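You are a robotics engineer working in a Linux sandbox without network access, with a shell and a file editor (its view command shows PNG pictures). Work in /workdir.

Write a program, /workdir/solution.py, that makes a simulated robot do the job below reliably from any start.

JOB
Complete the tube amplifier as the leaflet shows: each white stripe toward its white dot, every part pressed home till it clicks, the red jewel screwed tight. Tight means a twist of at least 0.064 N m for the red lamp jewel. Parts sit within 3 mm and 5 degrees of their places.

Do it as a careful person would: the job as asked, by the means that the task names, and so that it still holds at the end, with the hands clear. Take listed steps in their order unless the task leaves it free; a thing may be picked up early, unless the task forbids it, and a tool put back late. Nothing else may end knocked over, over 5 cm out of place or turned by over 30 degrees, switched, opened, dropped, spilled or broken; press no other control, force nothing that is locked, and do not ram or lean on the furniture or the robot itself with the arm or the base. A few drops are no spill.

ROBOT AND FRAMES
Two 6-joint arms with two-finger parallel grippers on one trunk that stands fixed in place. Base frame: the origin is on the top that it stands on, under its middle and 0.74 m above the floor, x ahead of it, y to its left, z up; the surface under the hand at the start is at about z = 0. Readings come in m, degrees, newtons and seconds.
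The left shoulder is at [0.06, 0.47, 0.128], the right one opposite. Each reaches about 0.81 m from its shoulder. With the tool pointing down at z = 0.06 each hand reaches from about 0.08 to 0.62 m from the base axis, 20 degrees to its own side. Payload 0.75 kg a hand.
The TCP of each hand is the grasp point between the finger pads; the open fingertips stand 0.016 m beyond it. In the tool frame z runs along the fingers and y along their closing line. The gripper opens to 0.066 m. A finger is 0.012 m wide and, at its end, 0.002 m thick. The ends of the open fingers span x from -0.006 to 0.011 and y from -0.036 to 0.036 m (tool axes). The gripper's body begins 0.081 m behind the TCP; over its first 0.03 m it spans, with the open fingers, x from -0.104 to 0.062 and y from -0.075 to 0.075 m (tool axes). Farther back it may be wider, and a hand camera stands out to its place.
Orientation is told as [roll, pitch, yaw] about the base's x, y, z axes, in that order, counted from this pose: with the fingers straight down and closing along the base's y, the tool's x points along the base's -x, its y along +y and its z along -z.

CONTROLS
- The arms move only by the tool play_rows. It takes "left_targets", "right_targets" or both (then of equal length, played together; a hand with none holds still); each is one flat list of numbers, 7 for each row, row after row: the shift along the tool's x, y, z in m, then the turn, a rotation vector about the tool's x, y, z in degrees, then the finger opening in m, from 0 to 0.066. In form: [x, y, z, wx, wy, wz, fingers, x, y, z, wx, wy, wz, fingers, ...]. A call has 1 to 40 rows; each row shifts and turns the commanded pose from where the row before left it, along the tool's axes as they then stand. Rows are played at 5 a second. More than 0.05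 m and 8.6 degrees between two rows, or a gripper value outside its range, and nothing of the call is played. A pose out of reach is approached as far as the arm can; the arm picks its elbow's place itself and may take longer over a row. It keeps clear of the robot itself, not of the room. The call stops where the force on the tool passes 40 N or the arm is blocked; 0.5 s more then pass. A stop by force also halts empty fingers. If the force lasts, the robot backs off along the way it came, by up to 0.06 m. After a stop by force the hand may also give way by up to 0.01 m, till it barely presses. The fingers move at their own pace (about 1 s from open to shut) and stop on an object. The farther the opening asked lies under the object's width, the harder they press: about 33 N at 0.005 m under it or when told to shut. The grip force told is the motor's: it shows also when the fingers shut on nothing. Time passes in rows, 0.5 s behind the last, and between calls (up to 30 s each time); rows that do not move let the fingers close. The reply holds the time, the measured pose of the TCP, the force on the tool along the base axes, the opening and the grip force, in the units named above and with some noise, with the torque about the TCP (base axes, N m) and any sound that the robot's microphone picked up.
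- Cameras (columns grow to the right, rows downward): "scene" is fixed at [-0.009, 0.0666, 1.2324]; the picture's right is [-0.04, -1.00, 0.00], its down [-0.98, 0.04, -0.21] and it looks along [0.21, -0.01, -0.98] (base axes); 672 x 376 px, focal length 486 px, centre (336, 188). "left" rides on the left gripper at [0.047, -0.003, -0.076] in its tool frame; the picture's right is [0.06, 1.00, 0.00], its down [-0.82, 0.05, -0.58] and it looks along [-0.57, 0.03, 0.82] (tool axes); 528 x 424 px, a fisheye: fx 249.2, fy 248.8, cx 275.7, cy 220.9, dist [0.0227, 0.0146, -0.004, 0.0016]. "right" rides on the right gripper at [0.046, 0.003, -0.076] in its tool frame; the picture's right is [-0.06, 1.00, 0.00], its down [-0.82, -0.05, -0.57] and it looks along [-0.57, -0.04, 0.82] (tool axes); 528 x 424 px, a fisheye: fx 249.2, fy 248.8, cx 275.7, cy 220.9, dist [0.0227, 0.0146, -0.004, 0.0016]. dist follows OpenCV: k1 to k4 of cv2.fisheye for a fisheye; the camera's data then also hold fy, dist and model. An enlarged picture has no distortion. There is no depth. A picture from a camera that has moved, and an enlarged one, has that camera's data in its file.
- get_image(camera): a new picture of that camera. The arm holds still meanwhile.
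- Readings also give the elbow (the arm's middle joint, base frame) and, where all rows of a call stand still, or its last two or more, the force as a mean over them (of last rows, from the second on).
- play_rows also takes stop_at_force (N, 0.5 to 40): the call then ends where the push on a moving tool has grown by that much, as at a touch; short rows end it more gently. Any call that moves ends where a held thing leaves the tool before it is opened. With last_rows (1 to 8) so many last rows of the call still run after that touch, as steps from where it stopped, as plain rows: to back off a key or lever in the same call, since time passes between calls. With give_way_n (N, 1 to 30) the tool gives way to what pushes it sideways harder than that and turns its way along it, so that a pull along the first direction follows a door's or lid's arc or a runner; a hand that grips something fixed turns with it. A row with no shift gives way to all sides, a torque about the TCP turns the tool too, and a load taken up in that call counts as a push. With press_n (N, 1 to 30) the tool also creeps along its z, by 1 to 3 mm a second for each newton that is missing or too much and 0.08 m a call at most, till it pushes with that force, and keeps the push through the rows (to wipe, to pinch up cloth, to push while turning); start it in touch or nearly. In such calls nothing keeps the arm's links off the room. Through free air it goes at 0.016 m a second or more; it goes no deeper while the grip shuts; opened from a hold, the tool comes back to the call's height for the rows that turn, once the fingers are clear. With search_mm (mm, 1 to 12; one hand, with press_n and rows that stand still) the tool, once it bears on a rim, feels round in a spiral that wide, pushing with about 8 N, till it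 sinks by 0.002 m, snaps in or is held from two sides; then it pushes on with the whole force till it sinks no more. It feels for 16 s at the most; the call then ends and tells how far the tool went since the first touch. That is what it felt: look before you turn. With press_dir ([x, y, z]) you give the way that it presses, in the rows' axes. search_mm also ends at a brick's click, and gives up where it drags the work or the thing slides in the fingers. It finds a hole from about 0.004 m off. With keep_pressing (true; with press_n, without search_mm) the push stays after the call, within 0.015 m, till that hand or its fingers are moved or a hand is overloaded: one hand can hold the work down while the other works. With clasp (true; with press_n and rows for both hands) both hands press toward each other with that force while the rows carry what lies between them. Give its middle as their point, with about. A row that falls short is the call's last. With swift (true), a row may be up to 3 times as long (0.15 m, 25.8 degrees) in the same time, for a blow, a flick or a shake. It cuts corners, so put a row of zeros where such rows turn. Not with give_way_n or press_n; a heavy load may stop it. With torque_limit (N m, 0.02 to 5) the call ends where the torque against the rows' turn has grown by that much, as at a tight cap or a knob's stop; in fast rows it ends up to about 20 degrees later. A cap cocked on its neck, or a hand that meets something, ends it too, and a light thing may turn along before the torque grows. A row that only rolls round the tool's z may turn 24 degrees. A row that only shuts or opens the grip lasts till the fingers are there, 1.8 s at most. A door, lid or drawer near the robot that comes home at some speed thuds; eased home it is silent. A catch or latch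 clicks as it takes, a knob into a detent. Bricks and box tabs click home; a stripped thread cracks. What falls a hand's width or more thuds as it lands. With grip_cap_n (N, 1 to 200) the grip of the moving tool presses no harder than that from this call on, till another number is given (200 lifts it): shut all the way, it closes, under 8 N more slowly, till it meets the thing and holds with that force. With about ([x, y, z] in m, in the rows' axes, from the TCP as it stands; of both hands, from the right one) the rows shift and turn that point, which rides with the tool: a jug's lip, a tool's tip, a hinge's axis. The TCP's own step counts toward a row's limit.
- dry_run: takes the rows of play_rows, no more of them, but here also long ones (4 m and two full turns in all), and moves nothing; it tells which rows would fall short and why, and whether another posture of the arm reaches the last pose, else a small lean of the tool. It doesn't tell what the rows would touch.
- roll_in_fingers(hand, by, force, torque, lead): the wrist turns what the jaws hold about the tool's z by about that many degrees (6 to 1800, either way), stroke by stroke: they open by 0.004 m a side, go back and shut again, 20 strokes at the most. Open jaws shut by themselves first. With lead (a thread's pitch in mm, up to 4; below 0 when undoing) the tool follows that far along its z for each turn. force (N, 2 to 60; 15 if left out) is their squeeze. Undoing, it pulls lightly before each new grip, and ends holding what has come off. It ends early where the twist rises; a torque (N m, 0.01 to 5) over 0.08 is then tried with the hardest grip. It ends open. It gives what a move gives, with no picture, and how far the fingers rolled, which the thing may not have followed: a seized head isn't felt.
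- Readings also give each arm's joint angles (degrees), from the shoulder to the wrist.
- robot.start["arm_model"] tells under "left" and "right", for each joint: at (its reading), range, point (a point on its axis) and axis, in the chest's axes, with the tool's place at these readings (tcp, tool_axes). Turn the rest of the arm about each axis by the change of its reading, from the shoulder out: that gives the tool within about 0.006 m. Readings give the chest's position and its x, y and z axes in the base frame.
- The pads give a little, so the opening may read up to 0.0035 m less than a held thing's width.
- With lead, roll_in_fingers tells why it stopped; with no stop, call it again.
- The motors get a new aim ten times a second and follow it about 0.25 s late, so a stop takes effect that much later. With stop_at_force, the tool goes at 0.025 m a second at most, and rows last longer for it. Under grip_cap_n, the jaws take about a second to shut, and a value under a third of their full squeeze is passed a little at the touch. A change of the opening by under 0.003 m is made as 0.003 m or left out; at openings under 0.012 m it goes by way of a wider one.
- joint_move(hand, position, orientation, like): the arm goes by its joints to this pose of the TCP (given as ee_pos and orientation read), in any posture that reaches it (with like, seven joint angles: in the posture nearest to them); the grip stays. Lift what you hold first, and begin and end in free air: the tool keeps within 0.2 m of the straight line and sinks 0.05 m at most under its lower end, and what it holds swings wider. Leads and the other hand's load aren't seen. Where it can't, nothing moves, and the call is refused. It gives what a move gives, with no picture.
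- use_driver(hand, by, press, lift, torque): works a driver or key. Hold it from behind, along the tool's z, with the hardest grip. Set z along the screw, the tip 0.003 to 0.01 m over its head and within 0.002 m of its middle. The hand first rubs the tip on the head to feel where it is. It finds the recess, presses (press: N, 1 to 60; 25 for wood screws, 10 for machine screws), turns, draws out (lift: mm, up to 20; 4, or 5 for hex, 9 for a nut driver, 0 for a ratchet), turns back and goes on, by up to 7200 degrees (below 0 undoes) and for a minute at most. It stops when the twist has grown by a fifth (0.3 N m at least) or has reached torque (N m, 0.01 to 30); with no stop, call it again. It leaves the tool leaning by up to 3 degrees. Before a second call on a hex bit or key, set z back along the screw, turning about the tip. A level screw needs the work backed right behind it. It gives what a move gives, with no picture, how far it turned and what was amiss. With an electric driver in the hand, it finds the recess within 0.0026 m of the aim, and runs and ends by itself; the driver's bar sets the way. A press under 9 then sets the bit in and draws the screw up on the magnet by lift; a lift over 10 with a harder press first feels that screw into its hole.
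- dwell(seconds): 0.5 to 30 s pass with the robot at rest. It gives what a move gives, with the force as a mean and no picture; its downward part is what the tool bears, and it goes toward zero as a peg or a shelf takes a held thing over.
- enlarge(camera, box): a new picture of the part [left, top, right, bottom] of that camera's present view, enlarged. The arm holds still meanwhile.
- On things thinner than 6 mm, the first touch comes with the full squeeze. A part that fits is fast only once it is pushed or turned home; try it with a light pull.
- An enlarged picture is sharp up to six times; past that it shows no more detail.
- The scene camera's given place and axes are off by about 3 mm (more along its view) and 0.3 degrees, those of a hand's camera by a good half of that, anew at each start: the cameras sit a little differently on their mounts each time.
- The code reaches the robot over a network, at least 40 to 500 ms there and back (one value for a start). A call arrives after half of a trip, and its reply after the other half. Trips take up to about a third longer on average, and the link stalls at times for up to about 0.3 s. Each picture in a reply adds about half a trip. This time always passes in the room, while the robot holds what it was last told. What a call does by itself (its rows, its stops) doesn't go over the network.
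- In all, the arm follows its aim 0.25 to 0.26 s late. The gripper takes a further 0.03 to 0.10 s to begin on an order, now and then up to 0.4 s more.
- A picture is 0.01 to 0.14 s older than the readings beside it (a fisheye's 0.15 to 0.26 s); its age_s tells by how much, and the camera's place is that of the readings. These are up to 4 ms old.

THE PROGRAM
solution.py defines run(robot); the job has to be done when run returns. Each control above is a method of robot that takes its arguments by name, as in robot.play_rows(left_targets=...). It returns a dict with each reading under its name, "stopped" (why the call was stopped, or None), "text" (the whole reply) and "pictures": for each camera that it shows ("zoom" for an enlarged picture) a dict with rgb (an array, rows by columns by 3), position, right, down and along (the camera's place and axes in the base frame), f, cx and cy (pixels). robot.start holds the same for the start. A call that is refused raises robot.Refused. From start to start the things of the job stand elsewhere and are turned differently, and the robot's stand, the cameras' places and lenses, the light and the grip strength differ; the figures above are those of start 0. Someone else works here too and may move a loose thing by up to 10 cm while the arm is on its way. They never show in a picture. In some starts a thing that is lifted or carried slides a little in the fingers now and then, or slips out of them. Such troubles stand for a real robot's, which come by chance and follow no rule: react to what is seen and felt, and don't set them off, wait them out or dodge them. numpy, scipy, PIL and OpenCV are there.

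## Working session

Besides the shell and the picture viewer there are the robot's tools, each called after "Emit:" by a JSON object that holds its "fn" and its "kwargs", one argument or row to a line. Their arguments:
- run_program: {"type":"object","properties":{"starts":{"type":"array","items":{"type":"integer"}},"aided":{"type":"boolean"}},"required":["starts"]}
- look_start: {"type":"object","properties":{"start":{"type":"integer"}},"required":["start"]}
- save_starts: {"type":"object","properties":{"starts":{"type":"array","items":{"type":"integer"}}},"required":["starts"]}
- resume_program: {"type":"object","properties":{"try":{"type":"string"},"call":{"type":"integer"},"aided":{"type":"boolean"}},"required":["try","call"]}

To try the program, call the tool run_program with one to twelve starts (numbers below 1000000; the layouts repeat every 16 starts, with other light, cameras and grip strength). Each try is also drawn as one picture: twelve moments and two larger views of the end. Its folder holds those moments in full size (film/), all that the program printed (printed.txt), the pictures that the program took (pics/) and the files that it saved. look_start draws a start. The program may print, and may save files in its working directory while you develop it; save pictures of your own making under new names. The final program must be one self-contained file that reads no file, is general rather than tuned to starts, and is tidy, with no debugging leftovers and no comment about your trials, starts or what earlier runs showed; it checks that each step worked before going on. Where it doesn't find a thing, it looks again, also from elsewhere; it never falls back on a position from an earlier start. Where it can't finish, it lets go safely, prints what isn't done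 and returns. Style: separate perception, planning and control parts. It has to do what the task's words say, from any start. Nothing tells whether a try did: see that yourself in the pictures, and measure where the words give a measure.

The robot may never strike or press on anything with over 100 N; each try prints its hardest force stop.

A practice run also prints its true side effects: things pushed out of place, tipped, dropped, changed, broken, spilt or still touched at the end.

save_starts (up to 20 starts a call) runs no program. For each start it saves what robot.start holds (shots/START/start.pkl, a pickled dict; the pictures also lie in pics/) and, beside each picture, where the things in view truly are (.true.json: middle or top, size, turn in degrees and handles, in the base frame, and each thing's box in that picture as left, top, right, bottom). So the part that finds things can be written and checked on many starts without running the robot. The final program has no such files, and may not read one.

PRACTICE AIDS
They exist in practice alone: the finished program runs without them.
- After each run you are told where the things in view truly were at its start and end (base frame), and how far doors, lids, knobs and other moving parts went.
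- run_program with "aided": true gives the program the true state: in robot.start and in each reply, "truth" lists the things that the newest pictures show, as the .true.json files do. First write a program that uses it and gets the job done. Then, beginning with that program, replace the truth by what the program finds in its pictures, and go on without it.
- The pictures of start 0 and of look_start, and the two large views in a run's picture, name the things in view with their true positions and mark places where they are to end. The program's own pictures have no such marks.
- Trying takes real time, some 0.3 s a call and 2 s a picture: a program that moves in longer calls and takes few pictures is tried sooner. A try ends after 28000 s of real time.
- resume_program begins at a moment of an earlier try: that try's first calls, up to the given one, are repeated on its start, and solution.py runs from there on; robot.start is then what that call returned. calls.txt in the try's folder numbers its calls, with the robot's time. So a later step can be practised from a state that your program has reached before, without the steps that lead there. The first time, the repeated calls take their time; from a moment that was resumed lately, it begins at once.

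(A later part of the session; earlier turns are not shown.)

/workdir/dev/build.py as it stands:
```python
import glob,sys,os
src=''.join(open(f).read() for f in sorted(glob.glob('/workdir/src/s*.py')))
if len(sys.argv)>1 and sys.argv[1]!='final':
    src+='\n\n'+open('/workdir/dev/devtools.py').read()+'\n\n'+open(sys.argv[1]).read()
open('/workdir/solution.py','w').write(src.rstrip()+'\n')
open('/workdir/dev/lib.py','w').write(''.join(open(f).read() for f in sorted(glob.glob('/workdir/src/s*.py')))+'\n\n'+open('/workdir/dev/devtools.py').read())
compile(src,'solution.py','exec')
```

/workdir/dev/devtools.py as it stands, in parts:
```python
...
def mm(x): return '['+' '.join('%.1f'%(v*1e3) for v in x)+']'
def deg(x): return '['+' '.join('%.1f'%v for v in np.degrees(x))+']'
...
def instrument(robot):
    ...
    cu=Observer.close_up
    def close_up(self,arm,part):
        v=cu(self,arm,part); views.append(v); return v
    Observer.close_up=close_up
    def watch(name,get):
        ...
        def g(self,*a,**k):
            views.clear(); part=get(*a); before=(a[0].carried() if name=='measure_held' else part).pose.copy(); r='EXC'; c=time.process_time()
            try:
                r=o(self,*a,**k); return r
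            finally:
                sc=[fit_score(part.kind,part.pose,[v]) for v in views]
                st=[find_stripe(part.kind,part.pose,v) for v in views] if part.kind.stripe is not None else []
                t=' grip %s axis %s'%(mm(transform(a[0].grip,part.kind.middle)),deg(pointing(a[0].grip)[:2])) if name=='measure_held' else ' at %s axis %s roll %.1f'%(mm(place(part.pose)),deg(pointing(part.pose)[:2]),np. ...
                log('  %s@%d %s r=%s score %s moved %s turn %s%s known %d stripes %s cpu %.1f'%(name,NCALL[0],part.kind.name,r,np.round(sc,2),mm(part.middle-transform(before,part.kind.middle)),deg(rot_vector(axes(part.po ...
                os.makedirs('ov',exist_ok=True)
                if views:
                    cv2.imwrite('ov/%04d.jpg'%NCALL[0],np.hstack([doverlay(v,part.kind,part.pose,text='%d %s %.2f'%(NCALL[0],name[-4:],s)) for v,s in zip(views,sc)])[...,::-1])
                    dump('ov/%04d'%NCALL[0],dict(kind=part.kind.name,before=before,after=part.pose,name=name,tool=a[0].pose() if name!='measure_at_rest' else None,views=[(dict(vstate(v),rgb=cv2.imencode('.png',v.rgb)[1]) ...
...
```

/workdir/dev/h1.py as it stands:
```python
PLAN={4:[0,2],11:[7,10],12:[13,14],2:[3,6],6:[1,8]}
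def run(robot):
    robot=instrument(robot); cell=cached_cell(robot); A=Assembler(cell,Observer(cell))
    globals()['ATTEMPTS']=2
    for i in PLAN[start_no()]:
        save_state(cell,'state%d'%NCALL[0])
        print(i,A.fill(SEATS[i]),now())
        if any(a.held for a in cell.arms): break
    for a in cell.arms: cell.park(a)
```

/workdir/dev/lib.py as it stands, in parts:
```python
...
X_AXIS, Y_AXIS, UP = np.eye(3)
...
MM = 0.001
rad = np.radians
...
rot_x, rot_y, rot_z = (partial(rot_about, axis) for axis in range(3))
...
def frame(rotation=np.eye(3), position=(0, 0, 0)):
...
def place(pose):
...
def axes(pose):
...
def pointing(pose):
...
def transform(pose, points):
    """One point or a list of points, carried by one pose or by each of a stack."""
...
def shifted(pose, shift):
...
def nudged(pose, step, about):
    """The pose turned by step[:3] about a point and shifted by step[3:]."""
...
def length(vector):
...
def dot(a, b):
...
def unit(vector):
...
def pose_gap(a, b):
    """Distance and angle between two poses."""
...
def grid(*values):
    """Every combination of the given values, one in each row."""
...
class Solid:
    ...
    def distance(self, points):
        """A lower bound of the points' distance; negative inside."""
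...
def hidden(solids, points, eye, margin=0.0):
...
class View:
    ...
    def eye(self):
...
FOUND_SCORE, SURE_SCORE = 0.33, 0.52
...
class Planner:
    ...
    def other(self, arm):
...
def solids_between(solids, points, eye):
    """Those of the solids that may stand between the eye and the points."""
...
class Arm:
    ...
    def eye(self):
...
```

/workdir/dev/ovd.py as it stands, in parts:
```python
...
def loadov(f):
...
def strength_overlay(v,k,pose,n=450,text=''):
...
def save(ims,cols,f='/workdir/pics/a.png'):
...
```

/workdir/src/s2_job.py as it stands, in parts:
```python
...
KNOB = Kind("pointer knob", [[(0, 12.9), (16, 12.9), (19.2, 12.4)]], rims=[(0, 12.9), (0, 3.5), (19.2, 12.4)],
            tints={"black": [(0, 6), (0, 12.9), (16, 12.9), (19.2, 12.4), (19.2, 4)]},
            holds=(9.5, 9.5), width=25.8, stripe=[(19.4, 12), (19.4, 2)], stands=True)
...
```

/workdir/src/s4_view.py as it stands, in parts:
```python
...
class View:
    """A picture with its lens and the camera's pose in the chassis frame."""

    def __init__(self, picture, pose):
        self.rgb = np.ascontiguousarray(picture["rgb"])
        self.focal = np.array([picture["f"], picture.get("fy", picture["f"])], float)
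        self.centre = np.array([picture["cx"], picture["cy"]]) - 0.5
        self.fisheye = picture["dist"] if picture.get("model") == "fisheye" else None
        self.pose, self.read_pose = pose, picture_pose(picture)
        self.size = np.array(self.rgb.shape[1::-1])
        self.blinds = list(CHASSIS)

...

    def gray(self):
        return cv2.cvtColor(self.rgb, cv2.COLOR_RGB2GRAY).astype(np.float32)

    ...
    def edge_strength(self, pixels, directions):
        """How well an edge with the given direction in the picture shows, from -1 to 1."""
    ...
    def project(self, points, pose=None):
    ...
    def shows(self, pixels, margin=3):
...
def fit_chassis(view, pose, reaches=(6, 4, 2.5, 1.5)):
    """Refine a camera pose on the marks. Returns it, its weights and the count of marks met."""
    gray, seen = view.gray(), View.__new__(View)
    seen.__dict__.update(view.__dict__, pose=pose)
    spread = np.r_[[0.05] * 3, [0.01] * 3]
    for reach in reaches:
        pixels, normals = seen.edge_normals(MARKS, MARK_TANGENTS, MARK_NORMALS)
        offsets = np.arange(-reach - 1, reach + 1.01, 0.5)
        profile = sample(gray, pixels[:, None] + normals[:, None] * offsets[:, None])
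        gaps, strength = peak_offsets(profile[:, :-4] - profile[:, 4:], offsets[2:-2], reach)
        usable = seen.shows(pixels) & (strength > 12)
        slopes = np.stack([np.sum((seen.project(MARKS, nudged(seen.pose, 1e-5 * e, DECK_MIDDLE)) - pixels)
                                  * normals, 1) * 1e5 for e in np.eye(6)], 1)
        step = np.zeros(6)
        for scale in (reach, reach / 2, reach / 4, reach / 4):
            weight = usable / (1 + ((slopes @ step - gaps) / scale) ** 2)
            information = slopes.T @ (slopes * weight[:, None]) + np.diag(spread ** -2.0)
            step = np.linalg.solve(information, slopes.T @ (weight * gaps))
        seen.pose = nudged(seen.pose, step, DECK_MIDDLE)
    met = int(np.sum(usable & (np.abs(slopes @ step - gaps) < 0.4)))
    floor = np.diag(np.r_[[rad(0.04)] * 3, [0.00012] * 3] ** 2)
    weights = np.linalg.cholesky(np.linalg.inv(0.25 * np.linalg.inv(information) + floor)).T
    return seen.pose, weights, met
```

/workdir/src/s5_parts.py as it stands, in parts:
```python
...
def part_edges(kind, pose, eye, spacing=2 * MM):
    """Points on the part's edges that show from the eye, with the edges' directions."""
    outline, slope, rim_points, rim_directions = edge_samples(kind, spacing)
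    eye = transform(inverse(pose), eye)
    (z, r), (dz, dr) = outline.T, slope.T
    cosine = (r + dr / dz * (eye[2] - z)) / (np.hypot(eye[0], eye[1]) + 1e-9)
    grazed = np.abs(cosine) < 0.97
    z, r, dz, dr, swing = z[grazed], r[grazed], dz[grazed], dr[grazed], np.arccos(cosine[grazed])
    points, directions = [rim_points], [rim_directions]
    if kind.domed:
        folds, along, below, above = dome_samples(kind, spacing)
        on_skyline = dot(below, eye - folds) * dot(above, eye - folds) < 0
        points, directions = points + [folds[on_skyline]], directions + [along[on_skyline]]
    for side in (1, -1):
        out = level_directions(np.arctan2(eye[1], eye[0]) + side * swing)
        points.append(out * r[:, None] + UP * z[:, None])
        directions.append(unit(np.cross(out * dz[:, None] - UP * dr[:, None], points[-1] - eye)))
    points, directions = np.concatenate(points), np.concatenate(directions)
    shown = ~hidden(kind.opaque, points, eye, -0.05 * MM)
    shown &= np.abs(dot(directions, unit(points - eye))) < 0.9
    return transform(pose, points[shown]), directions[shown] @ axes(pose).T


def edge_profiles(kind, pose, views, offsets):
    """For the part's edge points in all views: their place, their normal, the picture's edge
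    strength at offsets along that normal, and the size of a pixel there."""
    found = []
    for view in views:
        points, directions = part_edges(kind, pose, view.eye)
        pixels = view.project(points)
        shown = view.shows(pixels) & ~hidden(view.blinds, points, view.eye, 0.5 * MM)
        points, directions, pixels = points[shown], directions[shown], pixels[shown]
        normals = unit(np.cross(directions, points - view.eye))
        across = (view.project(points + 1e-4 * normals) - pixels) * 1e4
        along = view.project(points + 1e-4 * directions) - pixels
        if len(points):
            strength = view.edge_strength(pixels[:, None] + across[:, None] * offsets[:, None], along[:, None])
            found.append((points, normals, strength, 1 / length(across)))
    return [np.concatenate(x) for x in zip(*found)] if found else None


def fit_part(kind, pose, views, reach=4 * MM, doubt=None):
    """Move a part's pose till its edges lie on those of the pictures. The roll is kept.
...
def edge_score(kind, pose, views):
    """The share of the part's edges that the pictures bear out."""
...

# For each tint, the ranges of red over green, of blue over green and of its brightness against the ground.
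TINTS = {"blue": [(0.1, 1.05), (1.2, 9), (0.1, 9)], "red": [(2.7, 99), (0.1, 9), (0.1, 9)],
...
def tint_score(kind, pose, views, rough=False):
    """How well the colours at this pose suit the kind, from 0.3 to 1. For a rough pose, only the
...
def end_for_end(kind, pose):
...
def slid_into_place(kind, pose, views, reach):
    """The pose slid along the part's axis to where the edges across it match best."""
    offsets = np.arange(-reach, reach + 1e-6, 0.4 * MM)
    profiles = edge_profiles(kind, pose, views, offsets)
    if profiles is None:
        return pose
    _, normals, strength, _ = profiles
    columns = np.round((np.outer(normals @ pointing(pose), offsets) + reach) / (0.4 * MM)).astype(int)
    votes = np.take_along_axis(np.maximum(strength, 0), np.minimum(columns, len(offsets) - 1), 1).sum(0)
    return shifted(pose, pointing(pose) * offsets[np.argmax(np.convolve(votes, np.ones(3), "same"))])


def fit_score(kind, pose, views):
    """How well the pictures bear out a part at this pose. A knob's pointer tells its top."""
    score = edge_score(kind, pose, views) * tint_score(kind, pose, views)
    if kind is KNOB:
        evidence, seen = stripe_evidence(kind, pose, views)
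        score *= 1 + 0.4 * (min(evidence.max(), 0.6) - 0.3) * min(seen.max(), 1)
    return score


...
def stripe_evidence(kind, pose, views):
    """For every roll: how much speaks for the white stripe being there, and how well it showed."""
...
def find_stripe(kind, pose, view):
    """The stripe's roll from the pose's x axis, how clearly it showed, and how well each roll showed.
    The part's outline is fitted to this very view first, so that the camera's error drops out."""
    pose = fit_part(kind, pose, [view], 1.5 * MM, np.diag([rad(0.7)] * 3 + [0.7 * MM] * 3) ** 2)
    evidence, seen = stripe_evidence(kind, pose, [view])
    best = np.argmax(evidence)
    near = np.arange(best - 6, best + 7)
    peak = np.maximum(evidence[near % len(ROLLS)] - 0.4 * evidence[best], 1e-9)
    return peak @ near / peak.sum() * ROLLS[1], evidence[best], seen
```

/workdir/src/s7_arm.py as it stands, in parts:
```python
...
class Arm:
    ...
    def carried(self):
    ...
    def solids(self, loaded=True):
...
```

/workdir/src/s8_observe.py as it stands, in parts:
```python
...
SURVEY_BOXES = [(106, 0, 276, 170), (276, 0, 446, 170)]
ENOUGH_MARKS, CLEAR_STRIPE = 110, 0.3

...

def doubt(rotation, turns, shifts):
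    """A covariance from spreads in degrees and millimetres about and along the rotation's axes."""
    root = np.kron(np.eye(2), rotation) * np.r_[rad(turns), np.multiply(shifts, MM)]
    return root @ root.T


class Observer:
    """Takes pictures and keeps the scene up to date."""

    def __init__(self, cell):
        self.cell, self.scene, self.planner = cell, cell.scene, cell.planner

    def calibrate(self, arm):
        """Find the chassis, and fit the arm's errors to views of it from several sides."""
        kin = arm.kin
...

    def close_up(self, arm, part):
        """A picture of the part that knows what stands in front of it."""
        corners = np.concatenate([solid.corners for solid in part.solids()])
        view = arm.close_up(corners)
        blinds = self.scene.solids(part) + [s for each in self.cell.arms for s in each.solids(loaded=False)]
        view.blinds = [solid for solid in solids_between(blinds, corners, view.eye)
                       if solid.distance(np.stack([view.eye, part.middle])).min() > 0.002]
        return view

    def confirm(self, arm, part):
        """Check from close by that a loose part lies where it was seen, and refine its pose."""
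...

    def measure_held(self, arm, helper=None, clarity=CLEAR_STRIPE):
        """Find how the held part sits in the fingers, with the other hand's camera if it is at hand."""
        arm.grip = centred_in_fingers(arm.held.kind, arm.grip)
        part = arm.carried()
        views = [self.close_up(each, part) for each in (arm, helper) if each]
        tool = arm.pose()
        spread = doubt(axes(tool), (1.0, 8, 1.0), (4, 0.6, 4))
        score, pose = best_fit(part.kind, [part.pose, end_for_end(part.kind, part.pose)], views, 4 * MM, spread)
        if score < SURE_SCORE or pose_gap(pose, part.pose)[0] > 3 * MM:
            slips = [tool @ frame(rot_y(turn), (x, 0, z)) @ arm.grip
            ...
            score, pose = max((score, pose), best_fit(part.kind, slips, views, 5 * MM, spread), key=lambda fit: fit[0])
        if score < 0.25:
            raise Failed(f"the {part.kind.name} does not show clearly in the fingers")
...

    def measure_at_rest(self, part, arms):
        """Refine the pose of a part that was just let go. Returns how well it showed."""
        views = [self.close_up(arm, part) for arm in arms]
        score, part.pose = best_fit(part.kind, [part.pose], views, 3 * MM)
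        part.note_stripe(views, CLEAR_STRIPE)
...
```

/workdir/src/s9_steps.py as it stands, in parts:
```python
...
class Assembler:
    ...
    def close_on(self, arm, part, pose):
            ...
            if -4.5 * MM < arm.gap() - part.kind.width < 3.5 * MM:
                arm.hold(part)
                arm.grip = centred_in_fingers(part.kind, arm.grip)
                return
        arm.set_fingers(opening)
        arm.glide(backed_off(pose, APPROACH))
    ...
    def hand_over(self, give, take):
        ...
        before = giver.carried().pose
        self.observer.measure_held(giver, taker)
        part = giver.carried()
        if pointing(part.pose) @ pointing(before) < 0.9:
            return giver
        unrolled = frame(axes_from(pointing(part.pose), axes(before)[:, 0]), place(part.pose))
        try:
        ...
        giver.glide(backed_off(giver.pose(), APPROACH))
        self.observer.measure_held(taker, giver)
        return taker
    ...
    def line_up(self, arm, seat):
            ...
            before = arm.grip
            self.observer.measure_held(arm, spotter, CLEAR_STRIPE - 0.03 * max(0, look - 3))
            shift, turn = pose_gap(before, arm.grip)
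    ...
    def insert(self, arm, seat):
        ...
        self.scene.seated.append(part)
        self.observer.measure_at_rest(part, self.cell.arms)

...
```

View /workdir/pics/a.png

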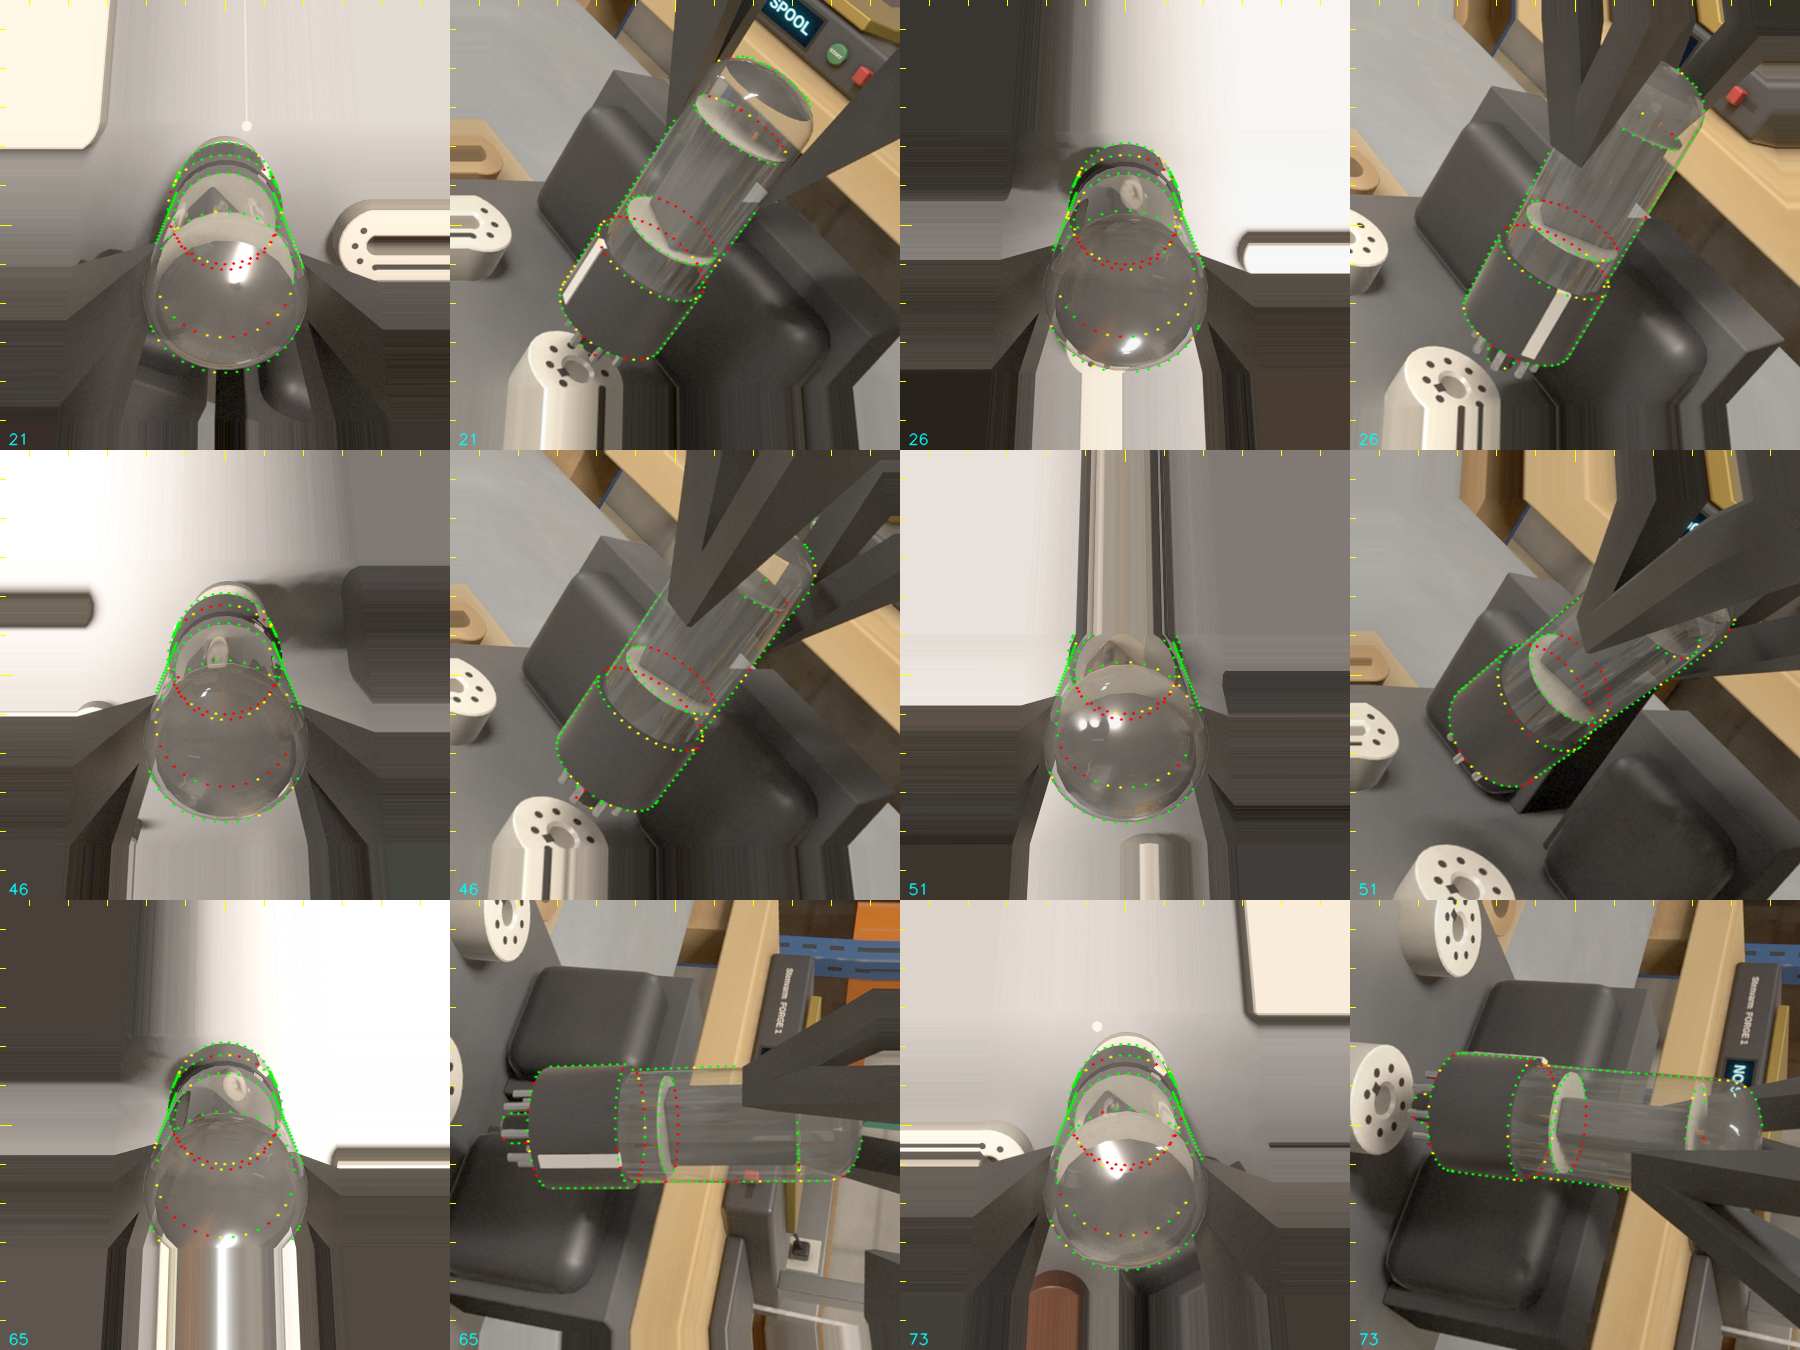

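```bash
cd /workdir; python3 - <<'EOF'
p='src/s5_parts.py'; s=open(p).read()
s=s.replace('''        points, directions = points + [folds[on_skyline]], directions + [along[on_skyline]]
''','''        in_front = dot(np.cross(rim_directions, UP), unit(eye - rim_points)) > -0.25
        points, directions = [rim_points[in_front], folds[on_skyline]], [rim_directions[in_front], along[on_skyline]]
''')
a=s.index('def fit_score'); b=s.index('ROLLS = ')
s=s[:a]+'''def shape_score(kind, pose, views):
    """How well the pictures bear out a part's shape at this pose. A knob's pointer tells its top."""
    score = edge_score(kind, pose, views)
    if kind is KNOB:
        evidence, seen = stripe_evidence(kind, pose, views)
        score *= 1 + 0.4 * (min(evidence.max(), 0.6) - 0.3) * min(seen.max(), 1)
    return score


def fit_score(kind, pose, views):
    """How well shape and colours suit a part that rests on the table at this pose."""
    return shape_score(kind, pose, views) * tint_score(kind, pose, views)


def surprise(kind, pose, expected, doubt):
    """The squared distance of a pose from the expected one, counted in spreads. Ends are not told apart."""
    axis = pointing(pose) * np.sign(pointing(pose) @ pointing(expected))
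    step = np.r_[np.cross(pointing(expected), axis), transform(pose, kind.middle) - transform(expected, kind.middle)]
    return 0.0 if doubt is None else step @ np.linalg.solve(doubt, step)


def best_fit(kind, poses, views, reach, doubt=None, score=fit_score):
    """The best of the fits from several guesses, as (score, pose). The first guess is the likeliest."""
    fits = [fit_part(kind, pose, views, reach, doubt) for pose in poses]
    slid = [slid_into_place(kind, pose, views, 2 * reach) for pose in fits]
    fits += [fit_part(kind, b, views, 2 * MM, doubt) for a, b in zip(fits, slid) if pose_gap(a, b)[0] > 1 * MM]
    return max(((score(kind, pose, views), pose) for pose in fits),
               key=lambda fit: fit[0] - 0.1 * np.log1p(surprise(kind, fit[1], poses[0], doubt) / 8))


'''+s[b:]
open(p,'w').write(s)
p='src/s8_observe.py'; s=open(p).read()
a=s.index('        score, pose = best_fit(part.kind, [part.pose, end_for_end(part.kind, part.pose)], views, 4 * MM, spread)'); b=s.index('        if score < 0.25:')
s=s[:a]+'''        guesses = [part.pose, end_for_end(part.kind, part.pose)]
        score, pose = best_fit(part.kind, guesses, views, 4 * MM, spread, shape_score)
        if score < SURE_SCORE or surprise(part.kind, pose, part.pose, spread) > 1:
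            guesses += [tool @ frame(rot_y(turn), (x, 0, z)) @ arm.grip
                        for turn, x, z in grid(rad([-20, -8, 0, 8, 20]), (-0.005, 0.005), (-0.003, 0.008))]
            score, pose = best_fit(part.kind, guesses, views, 5 * MM, spread, shape_score)
'''+s[b:]
s=s.replace("best_fit(part.kind, [part.pose], views, 3 * MM)","best_fit(part.kind, [part.pose], views, 3 * MM, score=shape_score)")
open(p,'w').write(s)
EOF
sed -i 's/sc=\[fit_score(part.kind,part.pose,\[v\]) for v in views\]/sc=[(fit_score if name=="confirm" else shape_score)(part.kind,part.pose,[v]) for v in views]/' dev/devtools.py
python3 dev/build.py dev/h1.py; cd dev; cat > t31.py <<'EOF'
from ovd import *
ims=[]
for f in ['016_start12/ov/0008','016_start12/ov/0041','016_start12/ov/0055','016_start11/ov/0032','016_start11/ov/0039','016_start11/ov/0044','016_start11/ov/0061']:
    D=loadov('/workdir/runs/%s.pkl'%f); k=D['kind']; p=D['before']; V=D['views']
    if D['name']=='confirm': sc,p2=best_fit(k,[p,end_for_end(k,p)],V,4*MM,doubt(np.eye(3),(1.5,1.5,10),(5,5,.7)))
    elif D['name']=='measure_held': sc,p2=best_fit(k,[p,end_for_end(k,p)],V,4*MM,doubt(axes(D['tool']),(1,8,1),(4,.6,4)),shape_score)
    else: sc,p2=best_fit(k,[p],V,3*MM,None,shape_score)
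    print(f,round(sc,2),[round(float(edge_score(k,p2,[v])),2) for v in V],mm(place(p2)),mm(place(p2)-place(p)),deg(pointing(p2)))
    ims+=[strength_overlay(v,k,p2,text=f[-4:]) for v in V]
save(ims,4)
EOF
python3 t31.py
```

```text
016_start12/ov/0008 0.54 [0.49] [-254.2 -364.4 -0.1] [0.5 0.0 -0.1] [-0.2 0.2 57.3]
016_start12/ov/0041 0.54 [0.48] [-86.1 -257.5 9.0] [-0.2 0.6 -0.0] [-0.3 0.2 57.3]
016_start12/ov/0055 0.63 [0.42, 0.49] [-65.7 -13.2 86.7] [-0.2 0.2 2.3] [1.0 -0.9 57.3]
016_start11/ov/0032 0.59 [0.52, 0.51] [-184.2 -67.0 106.5] [-0.2 0.2 0.0] [25.9 46.3 21.6]
016_start11/ov/0039 0.61 [0.52, 0.55] [-66.0 151.4 75.3] [1.6 -0.1 -0.2] [-1.5 -0.3 57.3]
016_start11/ov/0044 0.51 [0.55, 0.32] [-70.2 147.4 75.4] [-1.5 -1.3 -0.3] [0.9 0.9 57.3]
016_start11/ov/0061 0.58 [0.63, 0.41] [-68.9 148.9 58.8] [-0.3 -0.2 -0.3] [0.3 -0.0 57.3]
```

View /workdir/pics/a.png

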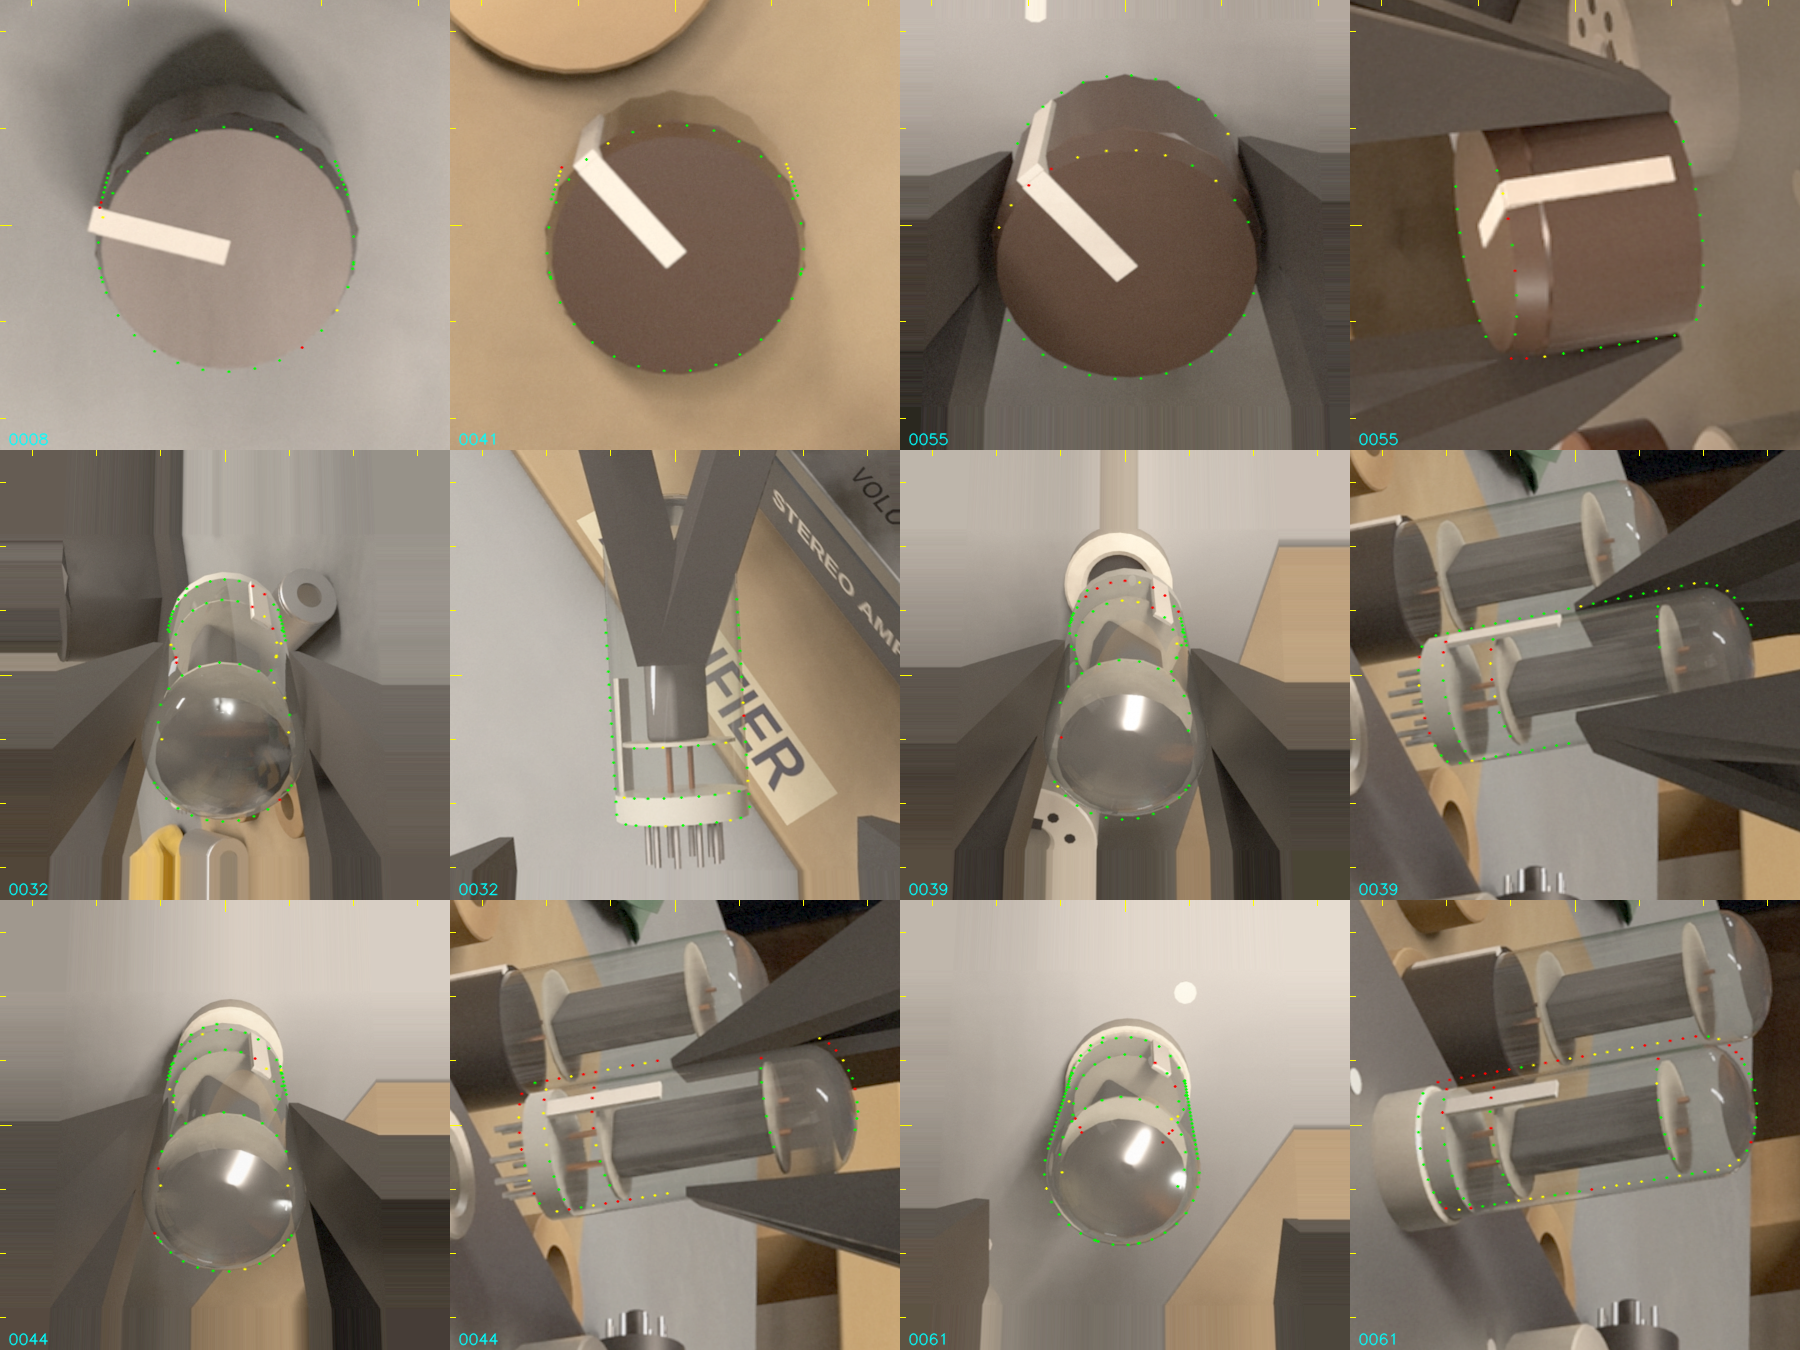

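```bash
cd /workdir; python3 - <<'EOF'
p='src/s5_parts.py'; s=open(p).read()
a=s.index('def edge_profiles'); b=s.index('# For each tint')
s=s[:a]+'''def edge_profiles(kind, pose, views, offsets, drift=np.zeros(3)):
    """For the part's edge points in all views: their place, their normal, the picture's edge strength at
    offsets along that normal, the size of a pixel there, and the view's slack, which `drift` takes up."""
    found = []
    for view in views:
        points, directions = part_edges(kind, shifted(pose, view.slack * drift), view.eye)
        pixels = view.project(points)
        shown = view.shows(pixels) & ~hidden(view.blinds, points, view.eye, 0.5 * MM)
        points, directions, pixels = points[shown], directions[shown], pixels[shown]
        normals = unit(np.cross(directions, points - view.eye))
        across = (view.project(points + 1e-4 * normals) - pixels) * 1e4
        along = view.project(points + 1e-4 * directions) - pixels
        if len(points):
            strength = view.edge_strength(pixels[:, None] + across[:, None] * offsets[:, None], along[:, None])
            found.append((points, normals, strength, 1 / length(across), np.full((len(points), 1), view.slack)))
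    return [np.concatenate(x) for x in zip(*found)] if found else None


def doubt(rotation, turns, shifts):
    """A covariance from spreads in degrees and millimetres about and along the rotation's axes."""
    root = np.kron(np.eye(2), rotation) * np.r_[rad(turns), np.multiply(shifts, MM)]
    return root @ root.T


ANY_POSE = doubt(np.eye(3), [17] * 3, [10] * 3)


def fit_part(kind, pose, views, reach=4 * MM, doubts=ANY_POSE):
    """Move a part's pose till its edges lie on those of the pictures. The roll is kept.

    `doubts` is the covariance of the given pose: turn about the part's middle, then shift.
    """
    hold, moved = block_diag(np.linalg.inv(doubts), np.eye(3)), np.zeros(9)
    for width in np.geomspace(reach / 2, 0.25 * MM, 5):
        offsets = np.linspace(-2.5, 2.5, 41) * max(width, 0.5 * MM)
        profiles = edge_profiles(kind, pose, views, offsets, moved[6:])
        if profiles is None:
            break
        points, normals, strength, pixel, slack = profiles
        middle, axis = transform(pose, kind.middle), pointing(pose)
        slopes = np.c_[np.cross(points - middle, normals), normals, normals * slack]
        slopes[:, :3] -= np.outer(slopes[:, :3] @ axis, axis)
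        strength, step = np.maximum(strength, 0) ** 2, np.zeros(9)
        spread = np.hypot(width, pixel)
        for _ in range(6):
            near = np.exp(-0.5 * ((offsets - (slopes @ step)[:, None]) / spread[:, None]) ** 2)
            votes = strength * near
            total = votes.sum(1)
            weight = total / (total + 0.02 * near.sum(1) + 1e-9) / (4 * spread) ** 2
            gaps = votes @ offsets / (total + 1e-9)
            step = np.linalg.solve(slopes.T @ (slopes * weight[:, None]) + hold,
                                   slopes.T @ (weight * gaps) - hold @ moved)
        step[:3] -= axis * (step[:3] @ axis)
        pose, moved = nudged(pose, step[:6], middle), moved + step
    return pose


def as_seen_in(view, kind, pose):
    """The pose fitted to one view alone, so that the error of its camera's place drops out."""
    spread = max(view.slack, 0.7 * MM)
    return fit_part(kind, pose, [view.taken_as_exact()], 2 * spread, doubt(np.eye(3), [0.7] * 3, [spread / MM] * 3))


def edge_score(kind, pose, views):
    """The share of the part's edges that the pictures bear out."""
    offsets = np.linspace(-0.6, 0.6, 9) * MM
    profiles = [edge_profiles(kind, as_seen_in(view, kind, pose) if view.slack else pose, [view], offsets)
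                for view in views]
    matches = np.concatenate([[0.0] * 25] + [found[2].max(1) for found in profiles if found])
    return matches.mean()


'''+s[b:]
s=s.replace("    _, normals, strength, _ = profiles\n","    normals, strength = profiles[1:3]\n")
s=s.replace('''def surprise(kind, pose, expected, doubt):''','''def surprise(kind, pose, expected, doubts):''')
s=s.replace("return 0.0 if doubt is None else step @ np.linalg.solve(doubt, step)","return step @ np.linalg.solve(doubts, step)")
a=s.index('def best_fit'); b=s.index('ROLLS = ')
s=s[:a]+s[a:b].replace('doubt=None','doubts=ANY_POSE').replace(', doubt)',', doubts)')+s[b:]
s=s.replace('''    """The stripe's roll from the pose's x axis, how clearly it showed, and how well each roll showed.
    The part's outline is fitted to this very view first, so that the camera's error drops out."""
    pose = fit_part(kind, pose, [view], 1.5 * MM, np.diag([rad(0.7)] * 3 + [0.7 * MM] * 3) ** 2)
    evidence, seen = stripe_evidence(kind, pose, [view])''','''    """The stripe's roll from the pose's x axis, how clearly it showed, and how well each roll showed."""
    evidence, seen = stripe_evidence(kind, as_seen_in(view, kind, pose), [view])''')
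open(p,'w').write(s)

p='src/s4_view.py'; s=open(p).read()
s=s.replace('''    """A picture with its lens and the camera's pose in the chassis frame."""

''','''    """A picture with its lens and the camera's pose in the chassis frame. `blinds` may stand in the
    way; `slack` is how far the camera's place may be off against that of the views it is used with."""

    slack = 0.0

''')
s=s.replace('''    def gray(self):''','''    def taken_as_exact(self):
        twin = copy(self)
        twin.slack, twin.edges = 0.0, self.edges
        return twin

    def gray(self):''')
s=s.replace('''    gray, seen = view.gray(), View.__new__(View)
    seen.__dict__.update(view.__dict__, pose=pose)
''','''    gray, seen = view.gray(), copy(view)
    seen.pose = pose
''')
open(p,'w').write(s)

p='src/s8_observe.py'; s=open(p).read()
a=s.index('def doubt('); b=s.index('class Observer')
s=s[:a]+s[b:]
s=s.replace('''    def close_up(self, arm, part):
        """A picture of the part that knows what stands in front of it."""
        corners = np.concatenate([solid.corners for solid in part.solids()])
        view = arm.close_up(corners)
''','''    def close_up(self, arm, part, slack=0.0):
        """A picture of the part that knows what stands in front of it."""
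        corners = np.concatenate([solid.corners for solid in part.solids()])
        view = arm.close_up(corners)
''')
s=s.replace('''        view.blinds = [solid for solid in solids_between(blinds, corners, view.eye)
                       if solid.distance(np.stack([view.eye, part.middle])).min() > 0.002]
''','''        view.blinds = [solid for solid in solids_between(blinds, corners, view.eye)
                       if solid.distance(np.stack([view.eye, part.middle])).min() > 0.002
                       and solid.high[2] > corners[:, 2].min() + 0.003]
        view.slack = slack
''')
s=s.replace("views = [self.close_up(each, part) for each in (arm, helper) if each]","views = [self.close_up(arm, part), self.close_up(self.cell.other(arm), part, BETWEEN_ARMS)]")
s=s.replace('''    def measure_held(self, arm, helper=None, clarity=CLEAR_STRIPE):
        """Find how the held part sits in the fingers, with the other hand's camera if it is at hand."""''','''    def measure_held(self, arm, clarity=CLEAR_STRIPE):
        """Find how the held part sits in the fingers. Returns its pose as the other hand sees it."""''')
s=s.replace('''        arm.hold(part)

    def measure_at_rest(self, part, arms):''','''        arm.hold(part)
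        return as_seen_in(views[1], part.kind, part.pose)

    def measure_at_rest(self, part, arm):''')
s=s.replace("views = [self.close_up(arm, part) for arm in arms]","views = [self.close_up(arm, part), self.close_up(self.cell.other(arm), part, BETWEEN_ARMS)]")
s=s.replace("ENOUGH_MARKS, CLEAR_STRIPE = 110, 0.3","ENOUGH_MARKS, CLEAR_STRIPE, BETWEEN_ARMS = 110, 0.3, 1.5 * MM")
open(p,'w').write(s)

p='src/s9_steps.py'; s=open(p).read()
s=s.replace('''        self.observer.measure_held(giver, taker)
        part = giver.carried()
        if pointing(part.pose) @ pointing(before) < 0.9:
            return giver
''','''        seen, part = self.observer.measure_held(giver), giver.held
        if pointing(seen) @ pointing(before) < 0.9:
            return giver
        part.pose = seen
''')
s=s.replace("self.observer.measure_held(taker, giver)","self.observer.measure_held(taker)")
s=s.replace("measure_held(arm, spotter, CLEAR","measure_held(arm, CLEAR")
s=s.replace("measure_at_rest(part, self.cell.arms)","measure_at_rest(part, arm)")
open(p,'w').write(s)
p='dev/devtools.py'; s=open(p).read()
s=s.replace('''    def close_up(self,arm,part):
        v=cu(self,arm,part); views''','''    def close_up(self,arm,part,*a):
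        v=cu(self,arm,part,*a); views''')
s=s.replace("r=%s score","r=%.5s score")
open(p,'w').write(s)
EOF
cat src/s0_head.py; grep -n "held is\|\.held\b" src/s7_arm.py | head -20
```

```text
"""Assemble the tube amplifier with two arms.

The file has four parts: the description of the job, perception, planning and control.
Places are given in the chassis frame: its origin is on the table under the middle of the
chassis, x points from the knobs to the transformers, y to the left and z up. Lengths are
in metres, joint angles in degrees and all other angles in radians.
"""
from collections import Counter
from contextlib import suppress
from dataclasses import dataclass, field
from functools import cache, cached_property, lru_cache, partial

import cv2
import numpy as np
from scipy import ndimage
from scipy.optimize import least_squares
from scipy.sparse.csgraph import dijkstra
from scipy.spatial import ConvexHull
from scipy.spatial.transform import Rotation

cv2.setNumThreads(1)


class Failed(Exception):
    """A step did not work; the message tells why."""


28:        self.trim, self.opening, self.held, self.grip = np.zeros(6), WIDE_OPEN, None, None
52:        self.held, self.grip = part, inverse(self.pose()) @ part.pose
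55:        self.held.pose = self.pose() @ self.grip
56:        return self.held
59:        return part_balls(self.held.kind, self.grip) if self.held else np.zeros((0, 4))
65:        return arm_solids(self.kin, self.joints(), self.gap()) + (self.carried().solids() if loaded and self.held else [])
75:        if self.held and self.opening == 0 and self.gap() < 0.6 * self.held.kind.width:
76:            part, self.held = self.carried(), None
```

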